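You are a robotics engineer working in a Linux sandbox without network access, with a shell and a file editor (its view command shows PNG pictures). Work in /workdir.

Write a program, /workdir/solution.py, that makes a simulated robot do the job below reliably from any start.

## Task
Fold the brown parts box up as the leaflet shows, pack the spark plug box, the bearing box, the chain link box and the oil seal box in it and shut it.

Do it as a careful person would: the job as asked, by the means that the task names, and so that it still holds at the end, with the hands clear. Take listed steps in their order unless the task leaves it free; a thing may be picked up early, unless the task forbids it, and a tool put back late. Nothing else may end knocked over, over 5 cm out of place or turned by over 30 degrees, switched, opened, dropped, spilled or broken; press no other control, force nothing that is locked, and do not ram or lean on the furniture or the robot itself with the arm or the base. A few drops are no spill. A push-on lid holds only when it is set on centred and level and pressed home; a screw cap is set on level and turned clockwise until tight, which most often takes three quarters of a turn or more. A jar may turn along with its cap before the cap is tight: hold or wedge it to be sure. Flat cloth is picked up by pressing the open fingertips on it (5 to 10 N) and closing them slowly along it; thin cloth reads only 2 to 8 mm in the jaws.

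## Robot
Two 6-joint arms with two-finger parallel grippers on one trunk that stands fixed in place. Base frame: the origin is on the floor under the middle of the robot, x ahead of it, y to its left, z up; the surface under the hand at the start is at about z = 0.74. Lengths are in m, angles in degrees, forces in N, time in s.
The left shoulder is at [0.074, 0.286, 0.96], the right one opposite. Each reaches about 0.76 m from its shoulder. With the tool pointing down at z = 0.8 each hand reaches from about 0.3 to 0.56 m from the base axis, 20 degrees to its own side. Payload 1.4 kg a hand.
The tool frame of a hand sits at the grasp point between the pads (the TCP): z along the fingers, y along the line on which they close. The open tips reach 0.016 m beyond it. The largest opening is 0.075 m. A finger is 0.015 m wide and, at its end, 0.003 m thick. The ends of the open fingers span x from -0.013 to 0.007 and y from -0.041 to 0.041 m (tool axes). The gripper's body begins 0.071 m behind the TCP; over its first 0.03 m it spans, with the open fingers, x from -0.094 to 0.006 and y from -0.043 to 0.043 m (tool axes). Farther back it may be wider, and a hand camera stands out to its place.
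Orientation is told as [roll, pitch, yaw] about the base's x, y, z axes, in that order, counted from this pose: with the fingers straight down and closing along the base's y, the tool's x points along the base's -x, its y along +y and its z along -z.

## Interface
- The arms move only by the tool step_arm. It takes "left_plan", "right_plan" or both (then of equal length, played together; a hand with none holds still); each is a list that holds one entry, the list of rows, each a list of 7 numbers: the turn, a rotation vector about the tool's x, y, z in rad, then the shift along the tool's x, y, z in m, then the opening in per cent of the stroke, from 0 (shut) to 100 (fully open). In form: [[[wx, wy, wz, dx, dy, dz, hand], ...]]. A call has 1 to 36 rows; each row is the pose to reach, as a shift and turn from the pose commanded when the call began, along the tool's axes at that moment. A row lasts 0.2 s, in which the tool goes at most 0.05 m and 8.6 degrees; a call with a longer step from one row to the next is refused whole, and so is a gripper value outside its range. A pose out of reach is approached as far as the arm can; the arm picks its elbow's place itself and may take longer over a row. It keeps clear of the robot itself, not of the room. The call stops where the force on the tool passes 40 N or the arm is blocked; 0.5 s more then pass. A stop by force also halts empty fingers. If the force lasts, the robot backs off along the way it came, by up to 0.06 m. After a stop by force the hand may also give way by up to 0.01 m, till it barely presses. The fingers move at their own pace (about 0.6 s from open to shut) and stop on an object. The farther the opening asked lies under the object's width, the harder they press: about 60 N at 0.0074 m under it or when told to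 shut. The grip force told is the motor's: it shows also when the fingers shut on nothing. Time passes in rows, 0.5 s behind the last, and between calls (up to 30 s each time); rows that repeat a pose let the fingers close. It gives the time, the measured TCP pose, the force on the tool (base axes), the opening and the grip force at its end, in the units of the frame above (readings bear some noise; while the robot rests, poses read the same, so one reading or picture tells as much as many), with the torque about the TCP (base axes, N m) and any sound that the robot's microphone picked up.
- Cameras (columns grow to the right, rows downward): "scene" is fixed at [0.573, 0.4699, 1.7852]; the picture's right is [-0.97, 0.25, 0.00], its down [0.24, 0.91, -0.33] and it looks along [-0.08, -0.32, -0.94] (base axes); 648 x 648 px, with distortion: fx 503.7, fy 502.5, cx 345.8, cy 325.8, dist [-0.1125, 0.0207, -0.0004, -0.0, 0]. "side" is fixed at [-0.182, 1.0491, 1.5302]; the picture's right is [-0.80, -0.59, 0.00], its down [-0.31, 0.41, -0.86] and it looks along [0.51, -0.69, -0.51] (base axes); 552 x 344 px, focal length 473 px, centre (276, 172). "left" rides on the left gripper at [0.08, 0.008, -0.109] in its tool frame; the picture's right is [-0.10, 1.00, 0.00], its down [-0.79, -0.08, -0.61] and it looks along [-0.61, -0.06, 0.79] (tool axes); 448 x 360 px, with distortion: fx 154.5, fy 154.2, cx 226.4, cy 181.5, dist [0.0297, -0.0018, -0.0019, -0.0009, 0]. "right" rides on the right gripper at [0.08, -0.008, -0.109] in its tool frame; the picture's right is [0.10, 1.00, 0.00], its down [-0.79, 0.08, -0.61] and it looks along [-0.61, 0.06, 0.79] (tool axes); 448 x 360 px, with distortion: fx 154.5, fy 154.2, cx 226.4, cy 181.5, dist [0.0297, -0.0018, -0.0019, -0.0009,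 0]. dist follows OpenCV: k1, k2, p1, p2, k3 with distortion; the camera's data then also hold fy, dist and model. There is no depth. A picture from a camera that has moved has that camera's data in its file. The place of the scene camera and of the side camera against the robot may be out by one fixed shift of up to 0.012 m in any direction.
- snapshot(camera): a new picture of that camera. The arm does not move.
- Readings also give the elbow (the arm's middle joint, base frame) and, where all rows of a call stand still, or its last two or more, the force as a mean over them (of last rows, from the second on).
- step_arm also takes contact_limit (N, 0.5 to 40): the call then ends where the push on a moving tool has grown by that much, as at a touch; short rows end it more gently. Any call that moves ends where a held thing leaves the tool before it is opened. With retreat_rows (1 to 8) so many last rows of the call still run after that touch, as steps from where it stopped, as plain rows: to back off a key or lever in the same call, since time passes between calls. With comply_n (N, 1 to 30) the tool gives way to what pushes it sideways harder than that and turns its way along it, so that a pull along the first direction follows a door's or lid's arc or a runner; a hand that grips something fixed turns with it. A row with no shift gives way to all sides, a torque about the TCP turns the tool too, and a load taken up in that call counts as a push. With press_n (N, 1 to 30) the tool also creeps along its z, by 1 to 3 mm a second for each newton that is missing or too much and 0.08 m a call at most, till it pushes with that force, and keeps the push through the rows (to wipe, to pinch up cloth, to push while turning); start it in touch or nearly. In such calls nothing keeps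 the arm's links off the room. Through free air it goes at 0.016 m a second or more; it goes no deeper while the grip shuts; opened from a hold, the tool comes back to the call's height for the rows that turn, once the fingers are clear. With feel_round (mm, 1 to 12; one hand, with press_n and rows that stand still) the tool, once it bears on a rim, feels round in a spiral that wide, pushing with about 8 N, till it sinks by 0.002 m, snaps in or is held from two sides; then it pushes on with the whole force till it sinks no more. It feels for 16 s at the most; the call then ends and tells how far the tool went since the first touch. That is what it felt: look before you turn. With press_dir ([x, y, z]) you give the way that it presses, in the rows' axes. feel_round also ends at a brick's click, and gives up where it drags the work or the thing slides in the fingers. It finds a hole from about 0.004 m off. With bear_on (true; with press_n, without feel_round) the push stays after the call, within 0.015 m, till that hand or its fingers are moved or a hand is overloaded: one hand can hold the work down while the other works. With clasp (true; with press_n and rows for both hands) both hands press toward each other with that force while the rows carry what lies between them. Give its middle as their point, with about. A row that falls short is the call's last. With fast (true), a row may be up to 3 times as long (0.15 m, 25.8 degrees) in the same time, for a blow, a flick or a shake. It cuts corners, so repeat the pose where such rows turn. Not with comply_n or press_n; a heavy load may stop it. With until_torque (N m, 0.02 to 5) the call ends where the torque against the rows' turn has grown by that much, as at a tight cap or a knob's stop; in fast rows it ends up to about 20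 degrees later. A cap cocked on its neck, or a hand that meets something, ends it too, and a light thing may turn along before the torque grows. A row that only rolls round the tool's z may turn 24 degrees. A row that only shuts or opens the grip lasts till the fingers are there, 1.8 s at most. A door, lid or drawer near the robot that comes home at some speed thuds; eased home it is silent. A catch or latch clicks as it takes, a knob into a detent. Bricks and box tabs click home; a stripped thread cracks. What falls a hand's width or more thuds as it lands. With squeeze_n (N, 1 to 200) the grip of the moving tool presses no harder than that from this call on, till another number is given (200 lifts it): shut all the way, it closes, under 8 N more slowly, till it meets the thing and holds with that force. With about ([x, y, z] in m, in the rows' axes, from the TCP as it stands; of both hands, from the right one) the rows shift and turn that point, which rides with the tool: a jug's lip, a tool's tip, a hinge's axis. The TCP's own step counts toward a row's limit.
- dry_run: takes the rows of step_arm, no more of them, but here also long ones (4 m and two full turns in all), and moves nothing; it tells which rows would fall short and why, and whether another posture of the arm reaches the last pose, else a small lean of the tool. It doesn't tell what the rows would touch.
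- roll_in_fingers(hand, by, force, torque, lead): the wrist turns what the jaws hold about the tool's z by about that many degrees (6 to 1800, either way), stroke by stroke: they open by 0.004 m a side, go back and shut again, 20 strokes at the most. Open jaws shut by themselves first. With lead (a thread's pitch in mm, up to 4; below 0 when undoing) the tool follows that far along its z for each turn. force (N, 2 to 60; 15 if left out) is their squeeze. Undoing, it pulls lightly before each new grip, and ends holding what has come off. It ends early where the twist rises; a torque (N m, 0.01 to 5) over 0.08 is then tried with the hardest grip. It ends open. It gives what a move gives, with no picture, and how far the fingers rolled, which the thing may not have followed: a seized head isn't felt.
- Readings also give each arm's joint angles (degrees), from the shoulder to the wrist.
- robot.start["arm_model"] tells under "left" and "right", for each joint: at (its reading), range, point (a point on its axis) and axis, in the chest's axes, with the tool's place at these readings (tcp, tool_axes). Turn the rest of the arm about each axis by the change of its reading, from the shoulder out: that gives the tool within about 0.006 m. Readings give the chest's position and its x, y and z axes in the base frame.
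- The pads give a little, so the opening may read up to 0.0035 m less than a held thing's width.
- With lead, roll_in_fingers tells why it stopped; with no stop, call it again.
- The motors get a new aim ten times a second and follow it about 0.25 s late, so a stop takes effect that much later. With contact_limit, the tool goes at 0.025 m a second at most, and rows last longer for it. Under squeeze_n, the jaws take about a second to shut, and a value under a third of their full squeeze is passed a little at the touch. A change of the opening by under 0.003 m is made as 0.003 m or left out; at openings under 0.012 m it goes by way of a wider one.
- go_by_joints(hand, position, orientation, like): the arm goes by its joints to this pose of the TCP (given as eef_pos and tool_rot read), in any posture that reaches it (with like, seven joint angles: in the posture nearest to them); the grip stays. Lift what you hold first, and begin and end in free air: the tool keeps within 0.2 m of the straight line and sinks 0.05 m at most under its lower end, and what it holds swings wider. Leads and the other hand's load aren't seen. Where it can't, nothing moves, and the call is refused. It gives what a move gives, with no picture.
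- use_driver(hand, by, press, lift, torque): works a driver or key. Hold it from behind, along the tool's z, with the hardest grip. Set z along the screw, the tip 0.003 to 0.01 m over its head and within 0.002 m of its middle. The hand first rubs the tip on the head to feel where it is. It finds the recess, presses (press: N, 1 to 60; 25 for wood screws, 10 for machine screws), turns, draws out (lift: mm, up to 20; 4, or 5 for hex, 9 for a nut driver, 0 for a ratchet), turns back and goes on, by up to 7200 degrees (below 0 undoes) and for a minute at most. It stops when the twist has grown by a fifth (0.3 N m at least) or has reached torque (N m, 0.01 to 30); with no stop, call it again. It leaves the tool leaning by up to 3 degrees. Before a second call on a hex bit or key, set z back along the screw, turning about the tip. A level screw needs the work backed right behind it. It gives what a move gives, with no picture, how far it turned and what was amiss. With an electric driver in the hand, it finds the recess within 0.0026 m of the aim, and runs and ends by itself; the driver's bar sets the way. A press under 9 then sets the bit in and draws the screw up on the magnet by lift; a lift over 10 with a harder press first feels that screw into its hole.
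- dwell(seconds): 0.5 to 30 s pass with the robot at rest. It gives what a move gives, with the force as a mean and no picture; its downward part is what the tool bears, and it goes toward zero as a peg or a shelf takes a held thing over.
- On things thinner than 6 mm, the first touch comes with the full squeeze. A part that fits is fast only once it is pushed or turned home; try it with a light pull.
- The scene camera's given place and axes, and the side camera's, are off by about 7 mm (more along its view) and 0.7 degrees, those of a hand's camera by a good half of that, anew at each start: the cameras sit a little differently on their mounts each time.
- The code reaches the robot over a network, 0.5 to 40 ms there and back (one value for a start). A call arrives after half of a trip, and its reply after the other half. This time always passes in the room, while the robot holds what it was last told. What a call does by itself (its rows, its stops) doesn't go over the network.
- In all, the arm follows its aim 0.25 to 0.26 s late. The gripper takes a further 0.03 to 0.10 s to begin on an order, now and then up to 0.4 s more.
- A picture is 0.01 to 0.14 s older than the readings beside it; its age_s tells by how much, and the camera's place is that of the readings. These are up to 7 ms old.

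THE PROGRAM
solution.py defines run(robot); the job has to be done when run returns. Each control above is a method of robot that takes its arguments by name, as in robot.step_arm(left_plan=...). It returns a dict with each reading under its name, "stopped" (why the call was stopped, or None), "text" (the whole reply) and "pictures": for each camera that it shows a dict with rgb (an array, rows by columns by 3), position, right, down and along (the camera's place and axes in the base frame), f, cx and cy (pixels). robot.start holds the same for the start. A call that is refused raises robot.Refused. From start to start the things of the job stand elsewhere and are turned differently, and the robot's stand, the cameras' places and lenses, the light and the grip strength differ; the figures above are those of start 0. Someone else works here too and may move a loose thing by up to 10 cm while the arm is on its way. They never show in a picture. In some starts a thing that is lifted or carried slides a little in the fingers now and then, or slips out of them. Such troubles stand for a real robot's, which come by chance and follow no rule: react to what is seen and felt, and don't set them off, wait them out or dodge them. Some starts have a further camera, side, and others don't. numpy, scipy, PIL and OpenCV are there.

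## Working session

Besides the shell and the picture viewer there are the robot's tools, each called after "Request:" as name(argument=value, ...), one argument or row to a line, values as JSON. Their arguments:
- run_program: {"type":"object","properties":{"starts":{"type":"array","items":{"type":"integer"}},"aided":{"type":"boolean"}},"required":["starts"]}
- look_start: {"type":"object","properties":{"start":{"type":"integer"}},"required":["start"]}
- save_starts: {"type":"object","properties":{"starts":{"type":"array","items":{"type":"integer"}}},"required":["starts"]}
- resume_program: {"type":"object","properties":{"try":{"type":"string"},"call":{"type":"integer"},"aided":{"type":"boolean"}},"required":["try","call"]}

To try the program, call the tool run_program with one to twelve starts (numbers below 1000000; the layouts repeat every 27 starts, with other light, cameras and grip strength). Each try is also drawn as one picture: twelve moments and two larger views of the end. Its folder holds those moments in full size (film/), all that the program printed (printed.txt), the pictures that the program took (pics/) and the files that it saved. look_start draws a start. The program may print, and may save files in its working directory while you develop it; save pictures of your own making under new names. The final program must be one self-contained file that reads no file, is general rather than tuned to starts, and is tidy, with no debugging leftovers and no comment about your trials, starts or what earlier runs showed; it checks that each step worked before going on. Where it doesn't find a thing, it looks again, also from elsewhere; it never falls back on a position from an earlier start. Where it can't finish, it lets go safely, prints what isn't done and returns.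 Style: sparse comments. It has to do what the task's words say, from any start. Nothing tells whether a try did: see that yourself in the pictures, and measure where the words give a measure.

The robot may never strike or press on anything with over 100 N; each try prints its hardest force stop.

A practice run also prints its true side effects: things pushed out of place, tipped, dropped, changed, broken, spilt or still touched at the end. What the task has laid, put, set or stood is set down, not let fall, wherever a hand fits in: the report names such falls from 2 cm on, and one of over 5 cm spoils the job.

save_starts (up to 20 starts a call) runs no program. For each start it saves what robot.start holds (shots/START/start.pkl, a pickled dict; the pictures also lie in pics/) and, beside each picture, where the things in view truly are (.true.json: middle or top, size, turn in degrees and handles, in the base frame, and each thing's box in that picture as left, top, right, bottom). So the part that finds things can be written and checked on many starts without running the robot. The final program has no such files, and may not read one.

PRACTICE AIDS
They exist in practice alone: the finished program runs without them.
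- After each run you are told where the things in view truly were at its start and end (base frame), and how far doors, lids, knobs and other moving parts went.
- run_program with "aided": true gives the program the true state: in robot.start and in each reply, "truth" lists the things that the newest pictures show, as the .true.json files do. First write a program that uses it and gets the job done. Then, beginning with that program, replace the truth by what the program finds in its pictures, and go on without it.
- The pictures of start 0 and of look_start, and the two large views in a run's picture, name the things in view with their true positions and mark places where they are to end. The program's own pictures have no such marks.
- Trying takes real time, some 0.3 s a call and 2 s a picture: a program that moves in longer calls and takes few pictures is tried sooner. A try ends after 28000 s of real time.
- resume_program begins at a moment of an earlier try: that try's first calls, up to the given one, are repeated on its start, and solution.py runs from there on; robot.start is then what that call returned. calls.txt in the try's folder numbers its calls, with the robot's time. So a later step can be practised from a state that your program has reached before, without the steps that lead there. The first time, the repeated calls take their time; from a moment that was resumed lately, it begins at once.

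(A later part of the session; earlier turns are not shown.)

```bash
cd /workdir && cat src/a_geom.py src/b_card.py src/c_arm.py
```

```text
"""Folds the parts box, packs the four small boxes into it and shuts it.

Lengths are in mm, angles in degrees, forces in N. The box frame has its origin on the table
under the middle of the bottom panel, x toward the right side, y toward the lid and z up.
"""
import itertools
import re
from collections import Counter
from contextlib import suppress

import cv2
import numpy as np
from scipy.optimize import least_squares, minimize
from scipy.spatial.transform import Rotation

LEFT, RIGHT = -1, 1
TABLE = 740.0
DOWN = np.diag([-1.0, 1.0, -1.0])
X, Y, Z = np.eye(3)


class Failed(Exception):
    pass


def vec(*a):
    return np.array(a, float)


def norm(v):
    return np.linalg.norm(v, axis=-1)


def unit(v):
    v = np.asarray(v, float)
    return v / (norm(v)[..., None] + 1e-12)


def cross(a, b):
    return a[..., [1, 2, 0]] * b[..., [2, 0, 1]] - a[..., [2, 0, 1]] * b[..., [1, 2, 0]]


def sin(deg):
    return np.sin(np.radians(deg))


def cos(deg):
    return np.cos(np.radians(deg))


def wrap(deg, period=360):
    return (deg + period / 2) % period - period / 2


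def rot(axis, deg=1.0):
    return cv2.Rodrigues(np.asarray(axis, float) * np.radians(deg))[0]


def rotvec(R):
    return np.degrees(Rotation.from_matrix(R).as_rotvec())


def pose(R=None, p=(0, 0, 0)):
    T = np.eye(4)
    if R is not None:
        T[:3, :3] = R
    T[:3, 3] = p
    return T


def flat_pose(x, y, yaw, z=TABLE):
    return pose(rot(Z, yaw), (x, y, z))


def yaw_of(T):
    return np.degrees(np.arctan2(T[1, 0], T[0, 0]))


def inv(T):
    return pose(T[:3, :3].T, -T[:3, :3].T @ T[:3, 3])


def apply(T, p):
    return np.asarray(p, float) @ T[:3, :3].T + T[:3, 3]


def turn_about(axis, point, deg):
    R = rot(axis, deg)
    return pose(R, point - R @ point)


def nudge(x):
    return pose(rot(x[:3]), x[3:6])


def blend(A, B, t):
    R = A[:3, :3] @ rot(rotvec(A[:3, :3].T @ B[:3, :3]), t)
    return pose(R, A[:3, 3] + t * (B[:3, 3] - A[:3, 3]))


def nearest_rotation(M):
    u, _, v = np.linalg.svd(np.array(M, float))
    return u @ v


def facing(fingers, camera):
    """Tool axes with the fingers along one direction and the camera's side toward the other."""
    z = unit(fingers)
    x = unit(camera - np.dot(camera, z) * z)
    return np.array([x, cross(z, x), z]).T
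from a_geom import *  # build: drop

THICK = 3.0
MID = THICK / 2


def mirrored(half):
    return half + [(-x, y) for x, y in half[::-1]]


def blank():
    """Per panel: parent, a point of its hinge, the way it lies from there, and its flat outline."""
    panels = {
        "bottom": (None, (0, 0), (0, 0), mirrored([(96.5, -71.6), (96.5, 71.6)])),
        "front": ("bottom", (0, -71.6), (0, -1), mirrored([(96, -122.7), (96, -71.6)])),
        "top": ("front", (0, -122.7), (0, -1), mirrored([(92, -129.4), (92, -122.7)])),
        "inner": ("top", (0, -129.4), (0, -1), mirrored([(90, -180), (92, -129.4)])),
        "back": ("bottom", (0, 71.6), (0, 1), mirrored([(96, 71.6), (96, 122.7)])),
        "lid": ("back", (0, 122.7), (0, 1), mirrored([(92.5, 122.7), (92.5, 255.1)])),
        "flap": ("lid", (0, 255.1), (0, 1), mirrored([(87, 255.1), (77, 301)])),
    }
    sided = {
        "side": ("bottom", (96.5, 0), (1, 0), [(96.5, -68.2), (148, -68.2), (148, 68.2), (96.5, 68.2)]),
        "front ear": ("side", (122, -68.2), (0, -1), [(100, -129), (135, -129), (145, -112), (145, -68.2), (100, -68.2)]),
        "back ear": ("side", (122, 68.2), (0, 1), [(100, 68.2), (146, 68.2), (146, 110), (136, 127.5), (100, 127.5)]),
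        "wing": ("lid", (92.5, 190), (1, 0), [(92.5, 127), (106, 134), (121, 152), (135, 177), (135, 234), (92.5, 250)]),
    }
    for s in (LEFT, RIGHT):
        for name, (parent, at, way, outline) in sided.items():
            panels[name, s] = ((parent, s) if parent in sided else parent, (s * at[0], at[1]),
                               (s * way[0], way[1]), [(s * x, y) for x, y in outline[::s]])
    return panels


PANELS = blank()
HINGES = [name for name in PANELS if name != "bottom"]


def hinge(name):
    _, at, way, _ = PANELS[name]
    return cross(vec(*way, 0), Z), vec(*at, MID)


def fold(angles):
    """Where each panel lies in the box frame, as a motion from its place in the flat blank."""
    T, angles = {"bottom": np.eye(4)}, {"top": angles.get("inner", 0), **angles}
    for name in HINGES:
        T[name] = T[PANELS[name][0]] @ turn_about(*hinge(name), angles.get(name, 0.0))
    return T


def on_card(angles, name, x, y, off=0.0):
    """A point of a panel, given in the flat blank, so far off its outer face."""
    return apply(fold(angles)[name], (x, y, -off))


def beyond(outline, points):
    """How far points lie outside a convex outline that runs anticlockwise."""
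    corners = np.array(outline, float)
    along = unit(np.roll(corners, -1, 0) - corners)
    normals = np.c_[along[:, 1], -along[:, 0]]
    return (points[..., :2] @ normals.T - (normals * corners).sum(1)).max(-1)


def slab_gap(spheres, T, outline, low, high):
    p = apply(inv(T), spheres[:, :3])
    off = np.maximum(low - p[:, 2], p[:, 2] - high)
    return (np.hypot(beyond(outline, p).clip(0), off.clip(0)) - spheres[:, 3]).min()
from b_card import *  # build: drop

JOINTS = [0, 1, 3, 4, 5, 6]
STIFFNESS = vec(350, 350, 300, 50, 20, 15) * 1000 * np.pi / 180
FRICTION = vec(0.08, 0.27, 0.12, 0.6, 0.6, 0.6)
STROKE = 75.0
TIP = vec(2, 0, 16)


def beads(*capsules):
    return np.array([[*p, r] for a, b, r in capsules for p in np.linspace(a, b, 2 + int(norm(vec(*a) - b) / r))])


FINGER = beads(((3, 0, 10), (-4, 0, -10), 7), ((-8, 0, -16), (-14, 0, -28), 14), ((-20, 0, -38), (-32, 0, -52), 22),
               ((-5, 0, -40), (-8, 0, -60), 18))
HAND = beads(((-55, 0, -58), (-60, 0, -60), 22), ((-43, 0, -105), (-43, 0, -165), 32),
             *[((-80, y, -86), (-8, y, -86), 17) for y in (-29, 0, 29)],
             ((-15, 0, -150), (85, 0, -132), 7), ((92, 0, -124), (93, 0, -126), 21))


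def camera_pose(data):
    return pose(nearest_rotation([data["right"], data["down"], data["along"]]).T, 1000 * vec(*data["position"]))


class Arm:
    def __init__(self, start, side):
        self.side = side
        self.name = "left" if side == LEFT else "right"
        model = start["arm_model"][self.name]
        chest = 1000 * vec(*start["chest position"])
        self.at = np.array(model["at"])[JOINTS]
        self.low, self.high = np.array(model["range"])[JOINTS].T + [[4], [-4]]
        self.low[2], self.high[2] = 24, 160
        self.points = 1000 * np.array(model["point"])[JOINTS] + chest
        self.axes = unit(np.array(model["axis"])[JOINTS])
        self.tool = pose(nearest_rotation(model["tool_axes"]).T, 1000 * vec(*model["tcp"]) + chest)
        self.offset, self.shift = np.zeros(6), np.zeros(3)
        self.q = np.array(start[self.name + "_joint angles"])[JOINTS]
        self.read(start)
        self.settle()
        self.opening, self.load = self.width, 0
        self.told_mount = self.mount = inv(self.reading) @ camera_pose(start["pictures"][self.name])

    def read(self, reply):
        n = self.name
        R = Rotation.from_euler("xyz", reply[n + "_tool_rot"], degrees=True).as_matrix() @ DOWN
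        self.reading = pose(R, 1000 * vec(*reply[n + "_eef_pos"]))
        self.q = np.array(reply[n + "_joint angles"])[JOINTS]
        self.width = 1000 * reply[n + "_width"]
        self.force = vec(*reply[n + "_force"])
        self.torque = 1000 * vec(*reply[n + "_wrist_torque"])

    def settle(self, q=None):
        self.aim = self.goal = self.q if q is None else q
        self.drag, self.push = np.zeros(6), np.zeros(3)

    def chain(self, q):
        T, points, axes = np.eye(4), [], []
        for p, a, d in zip(self.points, self.axes, q - self.at):
            points.append(apply(T, p))
            axes.append(T[:3, :3] @ a)
            T = T @ turn_about(a, p, d)
        return T @ self.tool, np.array(points), np.array(axes)

    def fk(self, q):
        return self.chain(q)[0]

    def jacobian(self, q, tip=TIP):
        """The true tool pose at these motor angles, and how the tip shifts and turns with each."""
        T, points, axes = self.chain(q + self.offset)
        return pose(None, self.shift) @ T, np.radians(cross(axes, apply(T, tip) - points)).T, axes.T

    @property
    def now(self):
        return self.jacobian(self.q)[0]

    def tip(self, tip=TIP):
        return apply(self.now, tip)

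    def bulk(self, q, opening=0.0):
        """Spheres (x, y, z, radius) that cover the arm."""
        T, points, axes = self.chain(q + self.offset)
        _, shoulder, elbow, wrist, knuckle, _ = points
        crook = elbow + 55 * cross(unit(wrist - elbow), axes[2])
        links = beads((shoulder, elbow, 45), (crook, wrist, 40), (wrist - 15 * axes[3], wrist + 15 * axes[3], 36),
                      (wrist, knuckle, 32), (knuckle + 22 * axes[4], knuckle - 34 * axes[4], 34))
        hand = np.vstack([FINGER + (0, opening / 2, 0, 0), FINGER - (0, opening / 2, 0, 0), HAND, (*TIP, self.load)])
        return np.vstack([np.c_[apply(T, hand[:, :3]), hand[:, 3]], links]) + [*self.shift, 0]

    def solve(self, point, R, tip=TIP, q=None):
        """Motor angles that bring the tip to the point; the tool leans off R where the joints need it."""
        q = np.clip(self.goal if q is None else q, self.low, self.high)
        for _ in range(60):
            T, Jp, Jr = self.jacobian(q, tip)
            miss = point - apply(T, tip)
            J = np.vstack([Jp, 0.15 * Jr])
            e = np.r_[miss, 0.15 * rotvec(R @ T[:3, :3].T)]
            free = np.ones(6, bool)
            for _ in range(3):
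                A = J * free
                step = np.linalg.solve(A.T @ A + 0.004 * np.eye(6), A.T @ e)
                stuck = free & (((q >= self.high) & (step > 0)) | ((q <= self.low) & (step < 0)))
                if not stuck.any():
                    break
                free &= ~stuck
            size = np.abs(step).max()
            q = np.clip(q + step * min(1, 15 / (size + 1e-9)), self.low, self.high)
            if size < 0.02:
                break
        T = self.jacobian(q)[0]
        return q, norm(point - apply(T, tip)), norm(rotvec(R @ T[:3, :3].T))

    def spring(self, q, force, tip):
        """How far the joints' aim has to lie beyond q for the tip to push with that force."""
        return np.degrees(self.jacobian(q, tip)[1].T @ force) / STIFFNESS

    def lacking(self, way, direction):
        """The further push along a direction that would bring the tip to its place."""
        give = direction @ self.jacobian(self.q, way.tip)[1] @ self.spring(self.q, direction, way.tip)
        return direction @ (way.point - self.tip(way.tip)) / give


def gap(a, b):
    return (norm(a[:, None, :3] - b[:, :3]) - a[:, 3:] - b[:, 3]).min()


class Way:
    """A place for a fingertip in the base frame, with the push it is to give there."""

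    def __init__(self, point, R, tip=TIP, opening=None, push=(0, 0, 0), speed=150):
        self.point, self.R, self.tip, self.opening = vec(*point), R, vec(*tip), opening
        self.push, self.speed = vec(*push), speed

    def moved(self, by):
        return Way(self.point + by, self.R, self.tip, self.opening)

    def backed(self, by):
        return self.moved(-by * self.R[:, 2])


class Rig:
    def __init__(self, robot):
        self.robot = robot
        self.arms = {s: Arm(robot.start, s) for s in (LEFT, RIGHT)}
        self.text, self.clicks = "", 0

    def call(self, control, **arguments):
        try:
            reply = getattr(self.robot, control)(**arguments)
        except self.robot.Refused as refusal:
            for arm in self.arms.values():
                arm.settle()
            raise Failed(f"{control} was refused: {refusal}")
        if "left_eef_pos" in reply:
            self.text = reply["text"]
            self.clicks += sum(line.count("click") for line in self.text.splitlines() if line.startswith("heard"))
            for arm in self.arms.values():
                arm.read(reply)
        return reply

    def wait(self, seconds):
        self.call("dwell", seconds=seconds)

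    def jump(self, side, q):
        arm = self.arms[side]
        T = arm.fk(q)
        self.call("go_by_joints", hand=arm.name, position=(T[:3, 3] / 1000).tolist(),
                  orientation=Rotation.from_matrix(T[:3, :3] @ DOWN).as_euler("xyz", degrees=True).tolist(),
                  like=np.insert(q, 2, 0).tolist())
        arm.settle(q)

    def plan(self, side, ways):
        """For each way, rows of (goal, drag, push, aim, opening) that lead the arm there."""
        arm = self.arms[side]
        q, drag, push, aim, opening = arm.goal, arm.drag, arm.push, arm.aim, arm.opening
        legs = []
        for way in ways:
            rows = []
            legs.append(rows)
            end, miss, _ = arm.solve(way.point, way.R, way.tip, q)
            if miss > 6:
                raise Failed(f"the {arm.name} hand can't reach {np.round(way.point)}")
            A, B = (arm.jacobian(k)[0] @ pose(None, way.tip) for k in (q, end))
            if (way.opening or 0) > opening:
                opening = min(max(opening, arm.width), way.opening)
            push0, opening0 = push, opening
            opening1 = opening if way.opening is None else way.opening
            steps = max(norm(B[:3, 3] - A[:3, 3]) / (0.2 * way.speed), norm(rotvec(A[:3, :3].T @ B[:3, :3])) / 6,
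                        norm(way.push - push) / 6, abs(opening1 - opening) / 25, 1)
            for t in np.linspace(0, 1, int(np.ceil(steps)) + 1)[1:]:
                T = blend(A, B, t)
                last, q = q, end if t == 1 else arm.solve(T[:3, 3], T[:3, :3], way.tip, q)[0]
                drag = np.clip(drag + 3 * (q - last), -FRICTION, FRICTION)
                push, opening = push0 + t * (way.push - push0), opening0 + t * (opening1 - opening0)
                before, aim = aim, np.clip(q + drag + arm.spring(q, push, way.tip), arm.low - 3, arm.high + 3)
                D = inv(arm.fk(before)) @ arm.fk(aim)
                parts = int(max(norm(D[:3, 3]) / 45, norm(rotvec(D[:3, :3])) / 8)) + 1
                rows += [(q, drag, push, before + (aim - before) * (k + 1) / parts, opening) for k in range(parts)]
        return legs

    def play(self, plans, **options):
        plans = {s: rows for s, rows in plans.items() if rows}
        length = max(map(len, plans.values()), default=0)
        queue = [{s: rows[min(i, len(rows) - 1)] for s, rows in plans.items()} for i in range(length)]
        standing = {s: (arm.goal, arm.drag, arm.push, arm.aim, arm.opening) for s, arm in self.arms.items()}
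        for _ in range(length + 3):
            if not queue:
                break
            batch, queue = queue[:36], queue[36:]
            arguments = dict(options)
            for s in batch[0]:
                arm = self.arms[s]
                back, steps = inv(arm.fk(arm.aim)), []
                for row in batch:
                    arm.goal, arm.drag, arm.push, arm.aim, arm.opening = row[s]
                    D = back @ arm.fk(arm.aim)
                    steps.append([*np.radians(rotvec(D[:3, :3])).tolist(), *(D[:3, 3] / 1000).tolist(),
                                  float(np.clip(100 * arm.opening / STROKE, 0, 100))])
                arguments[arm.name + "_plan"] = [steps]
            stopped = self.call("step_arm", **arguments)["stopped"]
            if stopped or "out of reach" in self.text:
                for s in self.arms if stopped else plans:
                    self.arms[s].settle()
                if "left the tool" not in (stopped or ""):
                    raise Failed(f"the arm stopped: {stopped or 'out of reach'}")
                if self.arms[RIGHT].load:
                    self.arms[RIGHT].load = 0
                    raise Failed("the small box has slipped out")
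                # Card that slides out of the jaws stops both arms, and they take up their ways again.
                rest = [{**standing, **row} for row in batch[int(re.search(r"row (\d+)", stopped)[1]) - 1:] + queue]
                queue = [{s: (*row[:3], (row[3] + self.arms[s].q) / 2, row[4]) for s, row in rest[0].items()}] + rest

    def move(self, ways, **options):
        plans = {s: self.plan(s, w) for s, w in ways.items()}
        if len({len(legs) for legs in plans.values()}) == 1:
            for legs in zip(*plans.values()):
                n = max(map(len, legs))
                for rows in legs:
                    rows[:] = [rows[i * len(rows) // n] for i in range(n)]
        self.play({s: sum(legs, []) for s, legs in plans.items()}, **options)

    def room(self, spheres):
        """How much room the spheres have toward the table and the robot's stand."""
        x, _, z, r = spheres.T
        return min((z - r).min() - TABLE, np.maximum(x - r - 165, z - r - 880).min())

    def route(self, side, way):
        """The shortest clear path through the joints, by way of raised and drawn-back places."""
        arm, other = self.arms[side], self.arms[-side]
        others, opening = other.bulk(other.q, other.width), max(arm.opening, way.opening or 0)
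        end, miss, _ = arm.solve(way.point, way.R, way.tip)
        if miss > 6:
            raise Failed(f"the {arm.name} hand can't reach {np.round(way.point)}")

        def room(q):
            spheres = arm.bulk(q, opening)
            return min(self.room(spheres), gap(spheres, others) - 15)

        def stops(q):
            T = arm.jacobian(q)[0]
            shifts = [-60 * T[:3, 2], 60 * Z, 130 * Z, 60 * Z - 90 * T[:3, 2], (0, -side * 90, 100), (-40, -side * 150, 140)]
            return [q] + [arm.solve(apply(T, TIP) + d, T[:3, :3], TIP, q)[0] for d in shifts]

        def length(path):
            return np.abs(np.diff(path, axis=0) * (3, 3, 2, 1, 1, 0.7)).max(1).sum()

        def shortfall(path, limit):
            worst, done, total = 0, 0, length(path)
            for a, b in zip(path, path[1:]):
                step = length([a, b])
                for t in np.linspace(0, 1, int(step / 6) + 2)[1:]:
                    wanted = min(25, first + (done + t * step) / 3, last + (total - done - t * step) / 3)
                    worst = max(worst, wanted - room(a + t * (b - a)))
                    if worst >= limit:
                        return worst
                done += step
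            return worst

        first, last = room(arm.goal) - 3, room(end) - 3
        best, least = None, np.inf
        for path in sorted(([arm.goal, a, b, end] for a in stops(arm.goal) for b in stops(end)), key=length):
            short = shortfall(path, least)
            if short < least:
                best, least = path, short
            if least == 0:
                break
        self.least = least  # build: drop
        if least > 25:
            raise Failed(f"no clear way for the {arm.name} hand")
        return best

    def travel(self, side, way, **options):
        arm, rows = self.arms[side], []
        path, aim = self.route(side, way), arm.aim
        opening = arm.opening if way.opening is None else way.opening
        for a, b in zip(path, path[1:]):
            drag = np.clip(3 * (b - a), -FRICTION, FRICTION)
            while np.abs(b - a).max() > 1e-6:
                step = b + drag - aim
                pace = norm(arm.jacobian(aim)[1] @ step) / 36, norm(arm.jacobian(aim)[2] @ step) / 7, np.abs(step).max() / 9
                aim = aim + step / max(1, *pace)
                rows.append((aim - drag, drag, np.zeros(3), aim, opening))
                if max(pace) <= 1:
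                    break
        self.play({side: rows or [(arm.goal, arm.drag, arm.push, aim, opening)]}, **options)
```

```bash
cd /workdir && cat src/h_fold.py src/j_run.py
```

```text
from g_place import *  # build: drop

between = np.interp


def touch(angles, name, x, y, R, tip=TIP, opening=0):
    """Where the tip is when the fingers touch a panel's outer face at (x, y), and the way they push."""
    T = fold(angles)[name]
    point = apply(T, (x, y, 0))
    fingers = apply(inv(T), (finger_points(opening) - tip) @ R.T + point)
    return point - T[:3, 2] * fingers[beyond(PANELS[name][3], fingers) < 0.5, 2].max(initial=0), T[:3, 2]


class Folder(Mover):
    """Puts the walls up. Each crease is bent well past its angle, because the card springs back."""

    def pushing(self, angles, name, x, y, R, force, gap=0, speed=70):
        point, normal = touch({**self.angles, **angles}, name, x, y, R)
        point -= gap * normal
        return self.way((*point[:2], max(point[2], 3)), R, opening=0, push=force * normal, speed=speed)

    def hold(self, side, spot, lean, force, inward=0):
        """One hand holds the box down while the other, already near its work, looks at it."""
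        point, R = vec(side * spot[0], spot[1], THICK), hand(side, *lean)
        self.travel(side, self.way(point - 70 * R[:, 2], R, opening=0))
        self.stay(-side)
        self.go(side, self.way(point + 10 * Z, R), self.way(point, R, speed=40), self.way(point, R, push=-0.6 * force * Z))
        down = np.clip(1.6 * force - self.arms[side].force[2], 0.6 * force, 1.3 * force)
        self.go(side, *[self.way(point, R, push=(-side * k * inward, 0, -down)) for k in (0, 1)])
        self.look(-side)

    def steer(self, side, *legs):
        """Moves along legs of ways, each shifted to make up for how far the tip had strayed."""
        shift = np.zeros(3)
        for ways in legs:
            self.go(side, *[Way(way.point + shift, way.R, way.tip, way.opening, way.push, way.speed) for way in ways])
            shift += 0.7 * (ways[-1].point - self.arms[side].tip(ways[-1].tip))
            shift *= min(1, 14 / norm(shift))

    def back_off(self, side, by=85):
        T = self.arms[side].jacobian(self.arms[side].goal)[0]
        self.go(side, *[Way(apply(T, TIP) - d * T[:3, 2], T[:3, :3]) for d in (0, by)])

    def start_side(self, s):
        """Pries a flat side up by pushing hard on its edge, so that friction lifts it."""
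        R, u, root = hand(s, 8), s * X, vec(s * 96.5, 0, 0)
        tip = TIP + (0, 15 * np.sign(R[:, 1] @ u), 0)

        def at(reach, up, push=(0, 0, 0), speed=150):
            return self.way(root + reach * u + up * Z, R, tip, 30, push, speed)

        self.go(s, at(61, 20), at(60, 6, speed=50), at(60, 0, -7 * Z, 25), at(51.5, 0, -7 * u - 4 * Z, 20), at(51.5, 0, -3 * u - 12 * Z))
        z = self.here(s, tip)[2]
        ways = [at(51.5, z, -26 * u - 14 * Z)]
        for a in range(0, 41, 5):
            push = -26 * min(1, 1.3 - a / 70) * (u * cos(a / 2) + Z * sin(a / 2)) + min(2.5, a / 5) * (Z * cos(a) - u * sin(a))
            ways.append(at(51.5 * cos(a), z + 51.5 * sin(a), push, 20))
        self.go(s, *ways)
        x, _, z = self.here(s, tip) - root
        self.go(s, at(s * x, z), at(s * x + 4, z + 2), at(62, 0.7 * z))

    def fold_side(self, name):
        s, R = name[1], hand(name[1], 28, 6)
        self.place("side", "front ear", "front")
        self.travel(s, self.way((s * 170, 0, 70), hand(s, 8), opening=30))
        self.hold(-s, *(((60, 0), (32, 10)) if self.angles["side", -s] < 30 else ((10, 0), (22, 10))), 32, 8)
        for _ in range(3):
            if self.angles[name] < 9:
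                self.start_side(s)
                self.look(s, expect={name: 15})
        if self.angles[name] < 9:
            raise Failed("the side won't come off the table")
        first = max(20, int(self.angles[name]))
        self.go(s, self.way((s * 160, 0, 22), R, opening=0), self.way((s * 156, 0, 8), R),
                *[self.pushing({name: a}, name, s * 138, 0, R, 4, speed=50) for a in (*range(first, 178, 10), 178)])
        self.wait(1.5)
        self.go(s, *[self.pushing({name: a}, name, s * 140, 0, R, 0) for a in (120, 100, 80, 65)], self.way((s * 140, 0, 80), R))
        self.back_off(-s)
        self.look(s, expect={name: 86, ("front ear", s): -35, ("back ear", s): -35})

    def fold_ear(self, name):
        s, front = name[1], name[0] == "front ear"

        def at(a, force=1.2, speed=70):
            marks = (0, 45, 90, 150)
            R = hand(s, between(a, marks, (32, 20, 8, 3)))
            if front:
                R = hand(s, between(a, marks, (32, 25, 12, 5)), between(a, (0, 45, 110, 150), (15, 28, 28, 15)),
                         between(a, (0, 60, 120), (-10, -30, 0)))
            y = between(a, (30, 90), (120, 113))
            return self.pushing({name: a}, name, s * between(a, (30, 90), (113, 128)), -y if front else y, R, force, speed=speed)

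        self.place(*(("front ear", "front") if front else ("back ear", "back", "pack")))
        first = min(self.angles[name], 75) - 15
        self.travel(s, at(first, 0).backed(70))
        self.hold(-s, (35, 45 if front else -30), (18, 10), 16)
        self.steer(s, [at(first, 0, 120), *map(at, np.arange(first + 15, 110, 15))], *[[at(a)] for a in (115, 130, 145, 160, 160)])
        self.wait(3)
        self.note("ear", ("left" if s < 0 else "right",))  # build: drop
        ways = [at(a, 0, 100) for a in range(145, 60, -15)]
        self.go(s, *ways, ways[-1].moved(60 * Z))
        self.back_off(-s)
        self.look(s, expect={name: 88})

    def tip_over(self, name):
        """Tips the box on the hinge of a flat wall, so that the table gives the crease its first bend."""
        sense, angle, R = (-1, 60, hand(LEAD, 0, -3)) if name == "front" else (1, 50, hand(LEAD, 0, 40))
        grip = self.take_wall(R)

        def at(a, down):
            T = turn_about(-sense * X, sense * 71.6 * Y, a)
            return self.way(apply(T, grip), T[:3, :3] @ R, TCP, push=-down * Z)

        self.go(LEAD, *[at(a, 3) for a in np.linspace(0, angle, 8)[1:]])
        self.wait(2)
        self.go(LEAD, *[at(a, 1) for a in np.linspace(angle, 0, 8)[1:]])
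        self.leave_wall(grip, R)
        self.look(LEAD, expect={name: 16})
        if self.angles[name] < 8:
            raise Failed(f"the {name} wall stays flat")

    def square_sides(self):
        """Pushes both sides upright, so that the ears lie level under the front wall's top."""
        def at(s, a, force=0):
            return self.pushing({("side", s): a}, ("side", s), s * 138, 0, hand(s, 28, 6), force)

        for s in BOTH:
            self.travel(s, at(s, 62).moved(55 * Z))
        self.stay(*BOTH)
        self.move({s: [at(s, 62), at(s, 85, 1), *[at(s, 96, 3)] * 4, at(s, 66), at(s, 66).moved(55 * Z)] for s in BOTH})
        self.angles.update({("side", s): 88.0 for s in BOTH})

    def roll_front(self):
        """Stands the front wall up, rolls it over the ears and pinches its tabs home."""
        s, x, R = LEAD, LEAD * 55, hand(LEAD, 16, 3, 90)

        def fingertip(opening, which=1):
            return TIP + (0, which * np.sign(R[1, 1]) * (opening / 2 + 0.7), 0)

        def edge(a, force=3, off=0, up=0):
            R, down = hand(s, 16, between(a, (40, 90), (16, 3)), 90), between(a, (15, 90), (12, 18))
            point = on_card({**self.angles, "front": a}, "inner", x, -184) + down * R[:, 2] + (0, -off - 1.5 - 0.12 * down, up)
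            return self.way(point, R, opening=0, push=force * vec(0, 1, cos(a)), speed=70)

        def over(a, force):
            top, opening = between(a, (0, 40, 90), (0, 26, 72)), min(60, 10 + a)
            point, normal = touch({"front": 88, "top": top, "inner": a - top}, "inner", x, -167.4, R, fingertip(opening), opening)
            return self.way(point, R, fingertip(opening), opening, force * normal, 60)

        def astride(a, force=3, off=0, back=42, opening=STROKE):
            point = on_card({"front": a}, "front", x, -113, off)
            return self.way(point, hand(s, 16, back, 90), fingertip(opening, -1), opening, force * vec(0, sin(a), cos(a)), 70)

        def down(a):
            along, normal = vec(0, sin(a), cos(a)), vec(0, cos(a), -sin(a))
            point = (x, -65, 53) + 44 * along - 1.5 * normal
            opening = np.clip(point[1] + 79, 12, 60)
            return self.way(point, R, fingertip(opening), opening, 4 * normal + 3 * along, 50)

        self.place("front")
        if self.angles["front"] < 8:
            self.tip_over("front")
        self.square_sides()
        bent, first = self.angles["inner"] > 25, self.angles["front"]
        self.travel(s, astride(first, 0, 10).backed(60) if bent else edge(first, 0, 12, 55))
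        self.hold(HELP, (39, 22), (23, 3, 30), 28)
        if bent:
            self.go(s, astride(first, 0, 10).backed(35), astride(first, 0, 10), *map(astride, np.linspace(first, 90, 5)),
                    astride(90, back=25, opening=58), astride(90, back=8, opening=48))
        else:
            self.go(s, edge(first, 0, 12, 30), edge(first, 0, 12), *map(edge, np.linspace(first, 90, 9)))
            self.angles["front"] = 52.0
            self.go(s, *[over(a, 3) for a in (30, 45, 60, 60)])
            self.go(s, *[over(a, 4) for a in (75, 88, 88)], down(90))
        self.angles["inner"] = 52.0
        for leg in ((105,), (120, 135), (150, 160), (170, 180)):
            self.go(s, *map(down, leg))
            self.spoil("roll", leg)  # build: drop
        for rock in (0, -8, -13, -17, 0, 8, -8, -15, -20):
            self.go(s, *[self.way((x, -68.5, 10), rot(X, rock) @ R, opening=0)] * 4)
            if self.clicks > 1:
                break
        log("   rock", rock)  # build: drop
        self.go(s, *[self.way((x, -68.5, 10), R, opening=opening) for opening in (0, 0, 0, 30, 30)], self.way((x, -68, 95), R))
        self.back_off(HELP)
        if self.clicks < 2:
            raise Failed("the front wall's tabs haven't clicked home")

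    def seat_front(self):
        s, R, top = LEAD, hand(LEAD, 8, -6), vec(LEAD * 20, -66.5, 55)
        self.fixed = {"front", "inner", *itertools.product(("side", "front ear"), BOTH)}
        self.angles.update(dict.fromkeys(self.fixed, 90.0))
        self.park(HELP)
        self.travel(s, self.way(top + 45 * Z, R, opening=0))
        self.stay(s)
        self.go(s, self.way(top + 6 * Z, R), self.way(top, R, speed=40), *[self.way(top, R, push=-16 * Z)] * 2)
        self.back_off(s, 50)
        self.note("seated", ("left",))  # build: drop
        self.seated = True

    def raise_back(self):
        s, R = LEAD, hand(LEAD, 48, 12)

        def at(a, force, lid=0, gap=0):
            return self.pushing({"back": a, "lid": lid}, ("wing", s), s * 116, 200, R, force, gap, 100)

        self.place("back", "pack")
        if self.angles["back"] < 8:
            self.tip_over("back")
        outward = s * self.B[:3, 0]
        self.travel(s, at(self.angles["back"], 0, gap=6).moved(40 * outward + 50 * Z))
        self.hold(HELP, (35, -35), (22, 15, 45), 18)
        first = self.angles["back"]
        under = at(first, 0, gap=6)
        self.go(s, under.moved(32 * outward), under, *[at(a, 2.5) for a in np.linspace(first, 90, 9)], at(90, 2.5, 8))
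        self.look(s, expect={"back": 88, "lid": 6})
        raised = self.angles["back"] > 70
        ways = [at(a, 0) for a in (80, 65, 50, 35)]
        self.go(s, *ways, ways[-1].moved(45 * outward))
        self.back_off(HELP)
        self.look(s, expect={"back": 35, "lid": 0})
        self.raised = raised
from i_shut import *  # build: drop

SIDE_NAMES = {LEFT: "left", RIGHT: "right"}


class Job(Packer):
    sighted = calibrated = seated = raised = creased = False

    def first_sight(self):
        self.park(*BOTH)
        picture = self.picture()
        self.find_blank(picture)
        self.fit_scene(picture, self.B)
        self.calibrate(VIEWS[:3])
        self.sighted = True

    def prepare(self):
        self.place("side", "front ear", "front", slack=6)
        self.calibrate(VIEWS)
        self.calibrated = True

    def steps(self):
        """Each step of the job: its name, whether it is done, how it may leave the hinges if it fails, and how it is done."""
        def bend(what, name, least, action):
            side = "" if name in SWING else SIDE_NAMES[name[1]] + " "
            return f"fold the {side}{what}", self.creased or self.angles[name] > least, [self.now(name)], action, name

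        return [("find the blank", self.sighted, [{}], self.first_sight),
                ("lay the blank ready", self.calibrated, [{}], self.prepare),
                *[bend("side", ("side", s), 72, self.fold_side) for s in (LEAD, HELP)],
                *[bend("front ear", ("front ear", s), 74, self.fold_ear) for s in BOTH],
                ("lock the front wall", self.clicks > 1, [self.now("front", "inner"), {"front": 52, "inner": 52}], self.roll_front),
                ("press the front wall home", self.seated, [{}], self.seat_front),
                *[bend("back ear", ("back ear", s), 74, self.fold_ear) for s in BOTH],
                ("raise the back wall", self.raised, [self.now("back")], self.raise_back),
                *[(f"pack the {name}", name in self.packed, [{}], self.pack, name) for name in SLOTS],
                bend("lid's flap", "flap", 40, self.crease),
                *[bend("wing", ("wing", s), 82, self.crease) for s in (LEAD, HELP)],
                ("shut the lid", self.ajar() <= 6, LID_STATES, self.shut)]

    def inspect(self, *guesses):
        """Looks at the box with the arms out of the way, and then with each hand from above."""
        pictures = self.locate([self.picture()], *guesses)
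        for s in BOTH:
            way = self.way((s * 55, 0, 150), hand(s, 8, 5, 80), opening=STROKE)
            q, miss, _ = self.arms[s].solve(way.point, way.R)
            if self.sighted and miss < 3 and self.room(self.arms[s].bulk(q, STROKE)) > 20:
                self.travel(s, way)
                pictures.append(self.picture(s))
                self.park(s)
        return self.locate(pictures, self.now(*guesses[0]), *guesses)

    def withdraw(self, side):
        """Puts back what the hand carries, lets go and draws back."""
        arm = self.arms[side]
        if arm.load:
            self.travel(side, self.source.moved(90 * Z))
            self.set_down(self.source)
        arm.load = 0
        way = Way(arm.tip(), arm.now[:3, :3], speed=80)
        if way.point[2] < TABLE + 160:
            way.opening = arm.width + 14 if arm.width > arm.opening + 1.5 else None
            self.go(side, way, way, way.backed(45), way.backed(45).moved(45 * Z))
        self.go(side, Way(arm.tip(), arm.now[:3, :3]), squeeze_n=200)

    def clear_hands(self):
        for action, side in itertools.product((self.withdraw, self.park), (RIGHT, LEFT)):
            with suppress(Failed):
                action(side)

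    def recover(self, guesses):
        for _ in range(3):
            self.clear_hands()
            with suppress(Failed):
                for s in BOTH:
                    self.jump(s, self.arms[s].goal)
                self.survey(self.inspect(*guesses)[0])
                return self.note_packed()

    def work(self):
        """Does the first step that isn't done until all are; gives the names of those left undone."""
        tries = Counter()
        while True:
            left = [step for step in self.steps() if not step[1]]
            if self.ajar() <= 6:
                return []
            if tries[left[0][0]] == 4:
                return [step[0] for step in left]
            name, _, guesses, action, *arguments = left[0]
            self.attempt = tries[name]
            tries[name] += 1
            self.begin(name)  # build: drop
            try:
                action(*arguments)
            except Failed as trouble:
                print(f"{name}: {trouble}")
                self.recover(guesses)


def run(robot):
    job = Job(robot)
    undone = job.work()
    job.clear_hands()
    if undone:
        print("Not done:", "; ".join(undone))
```

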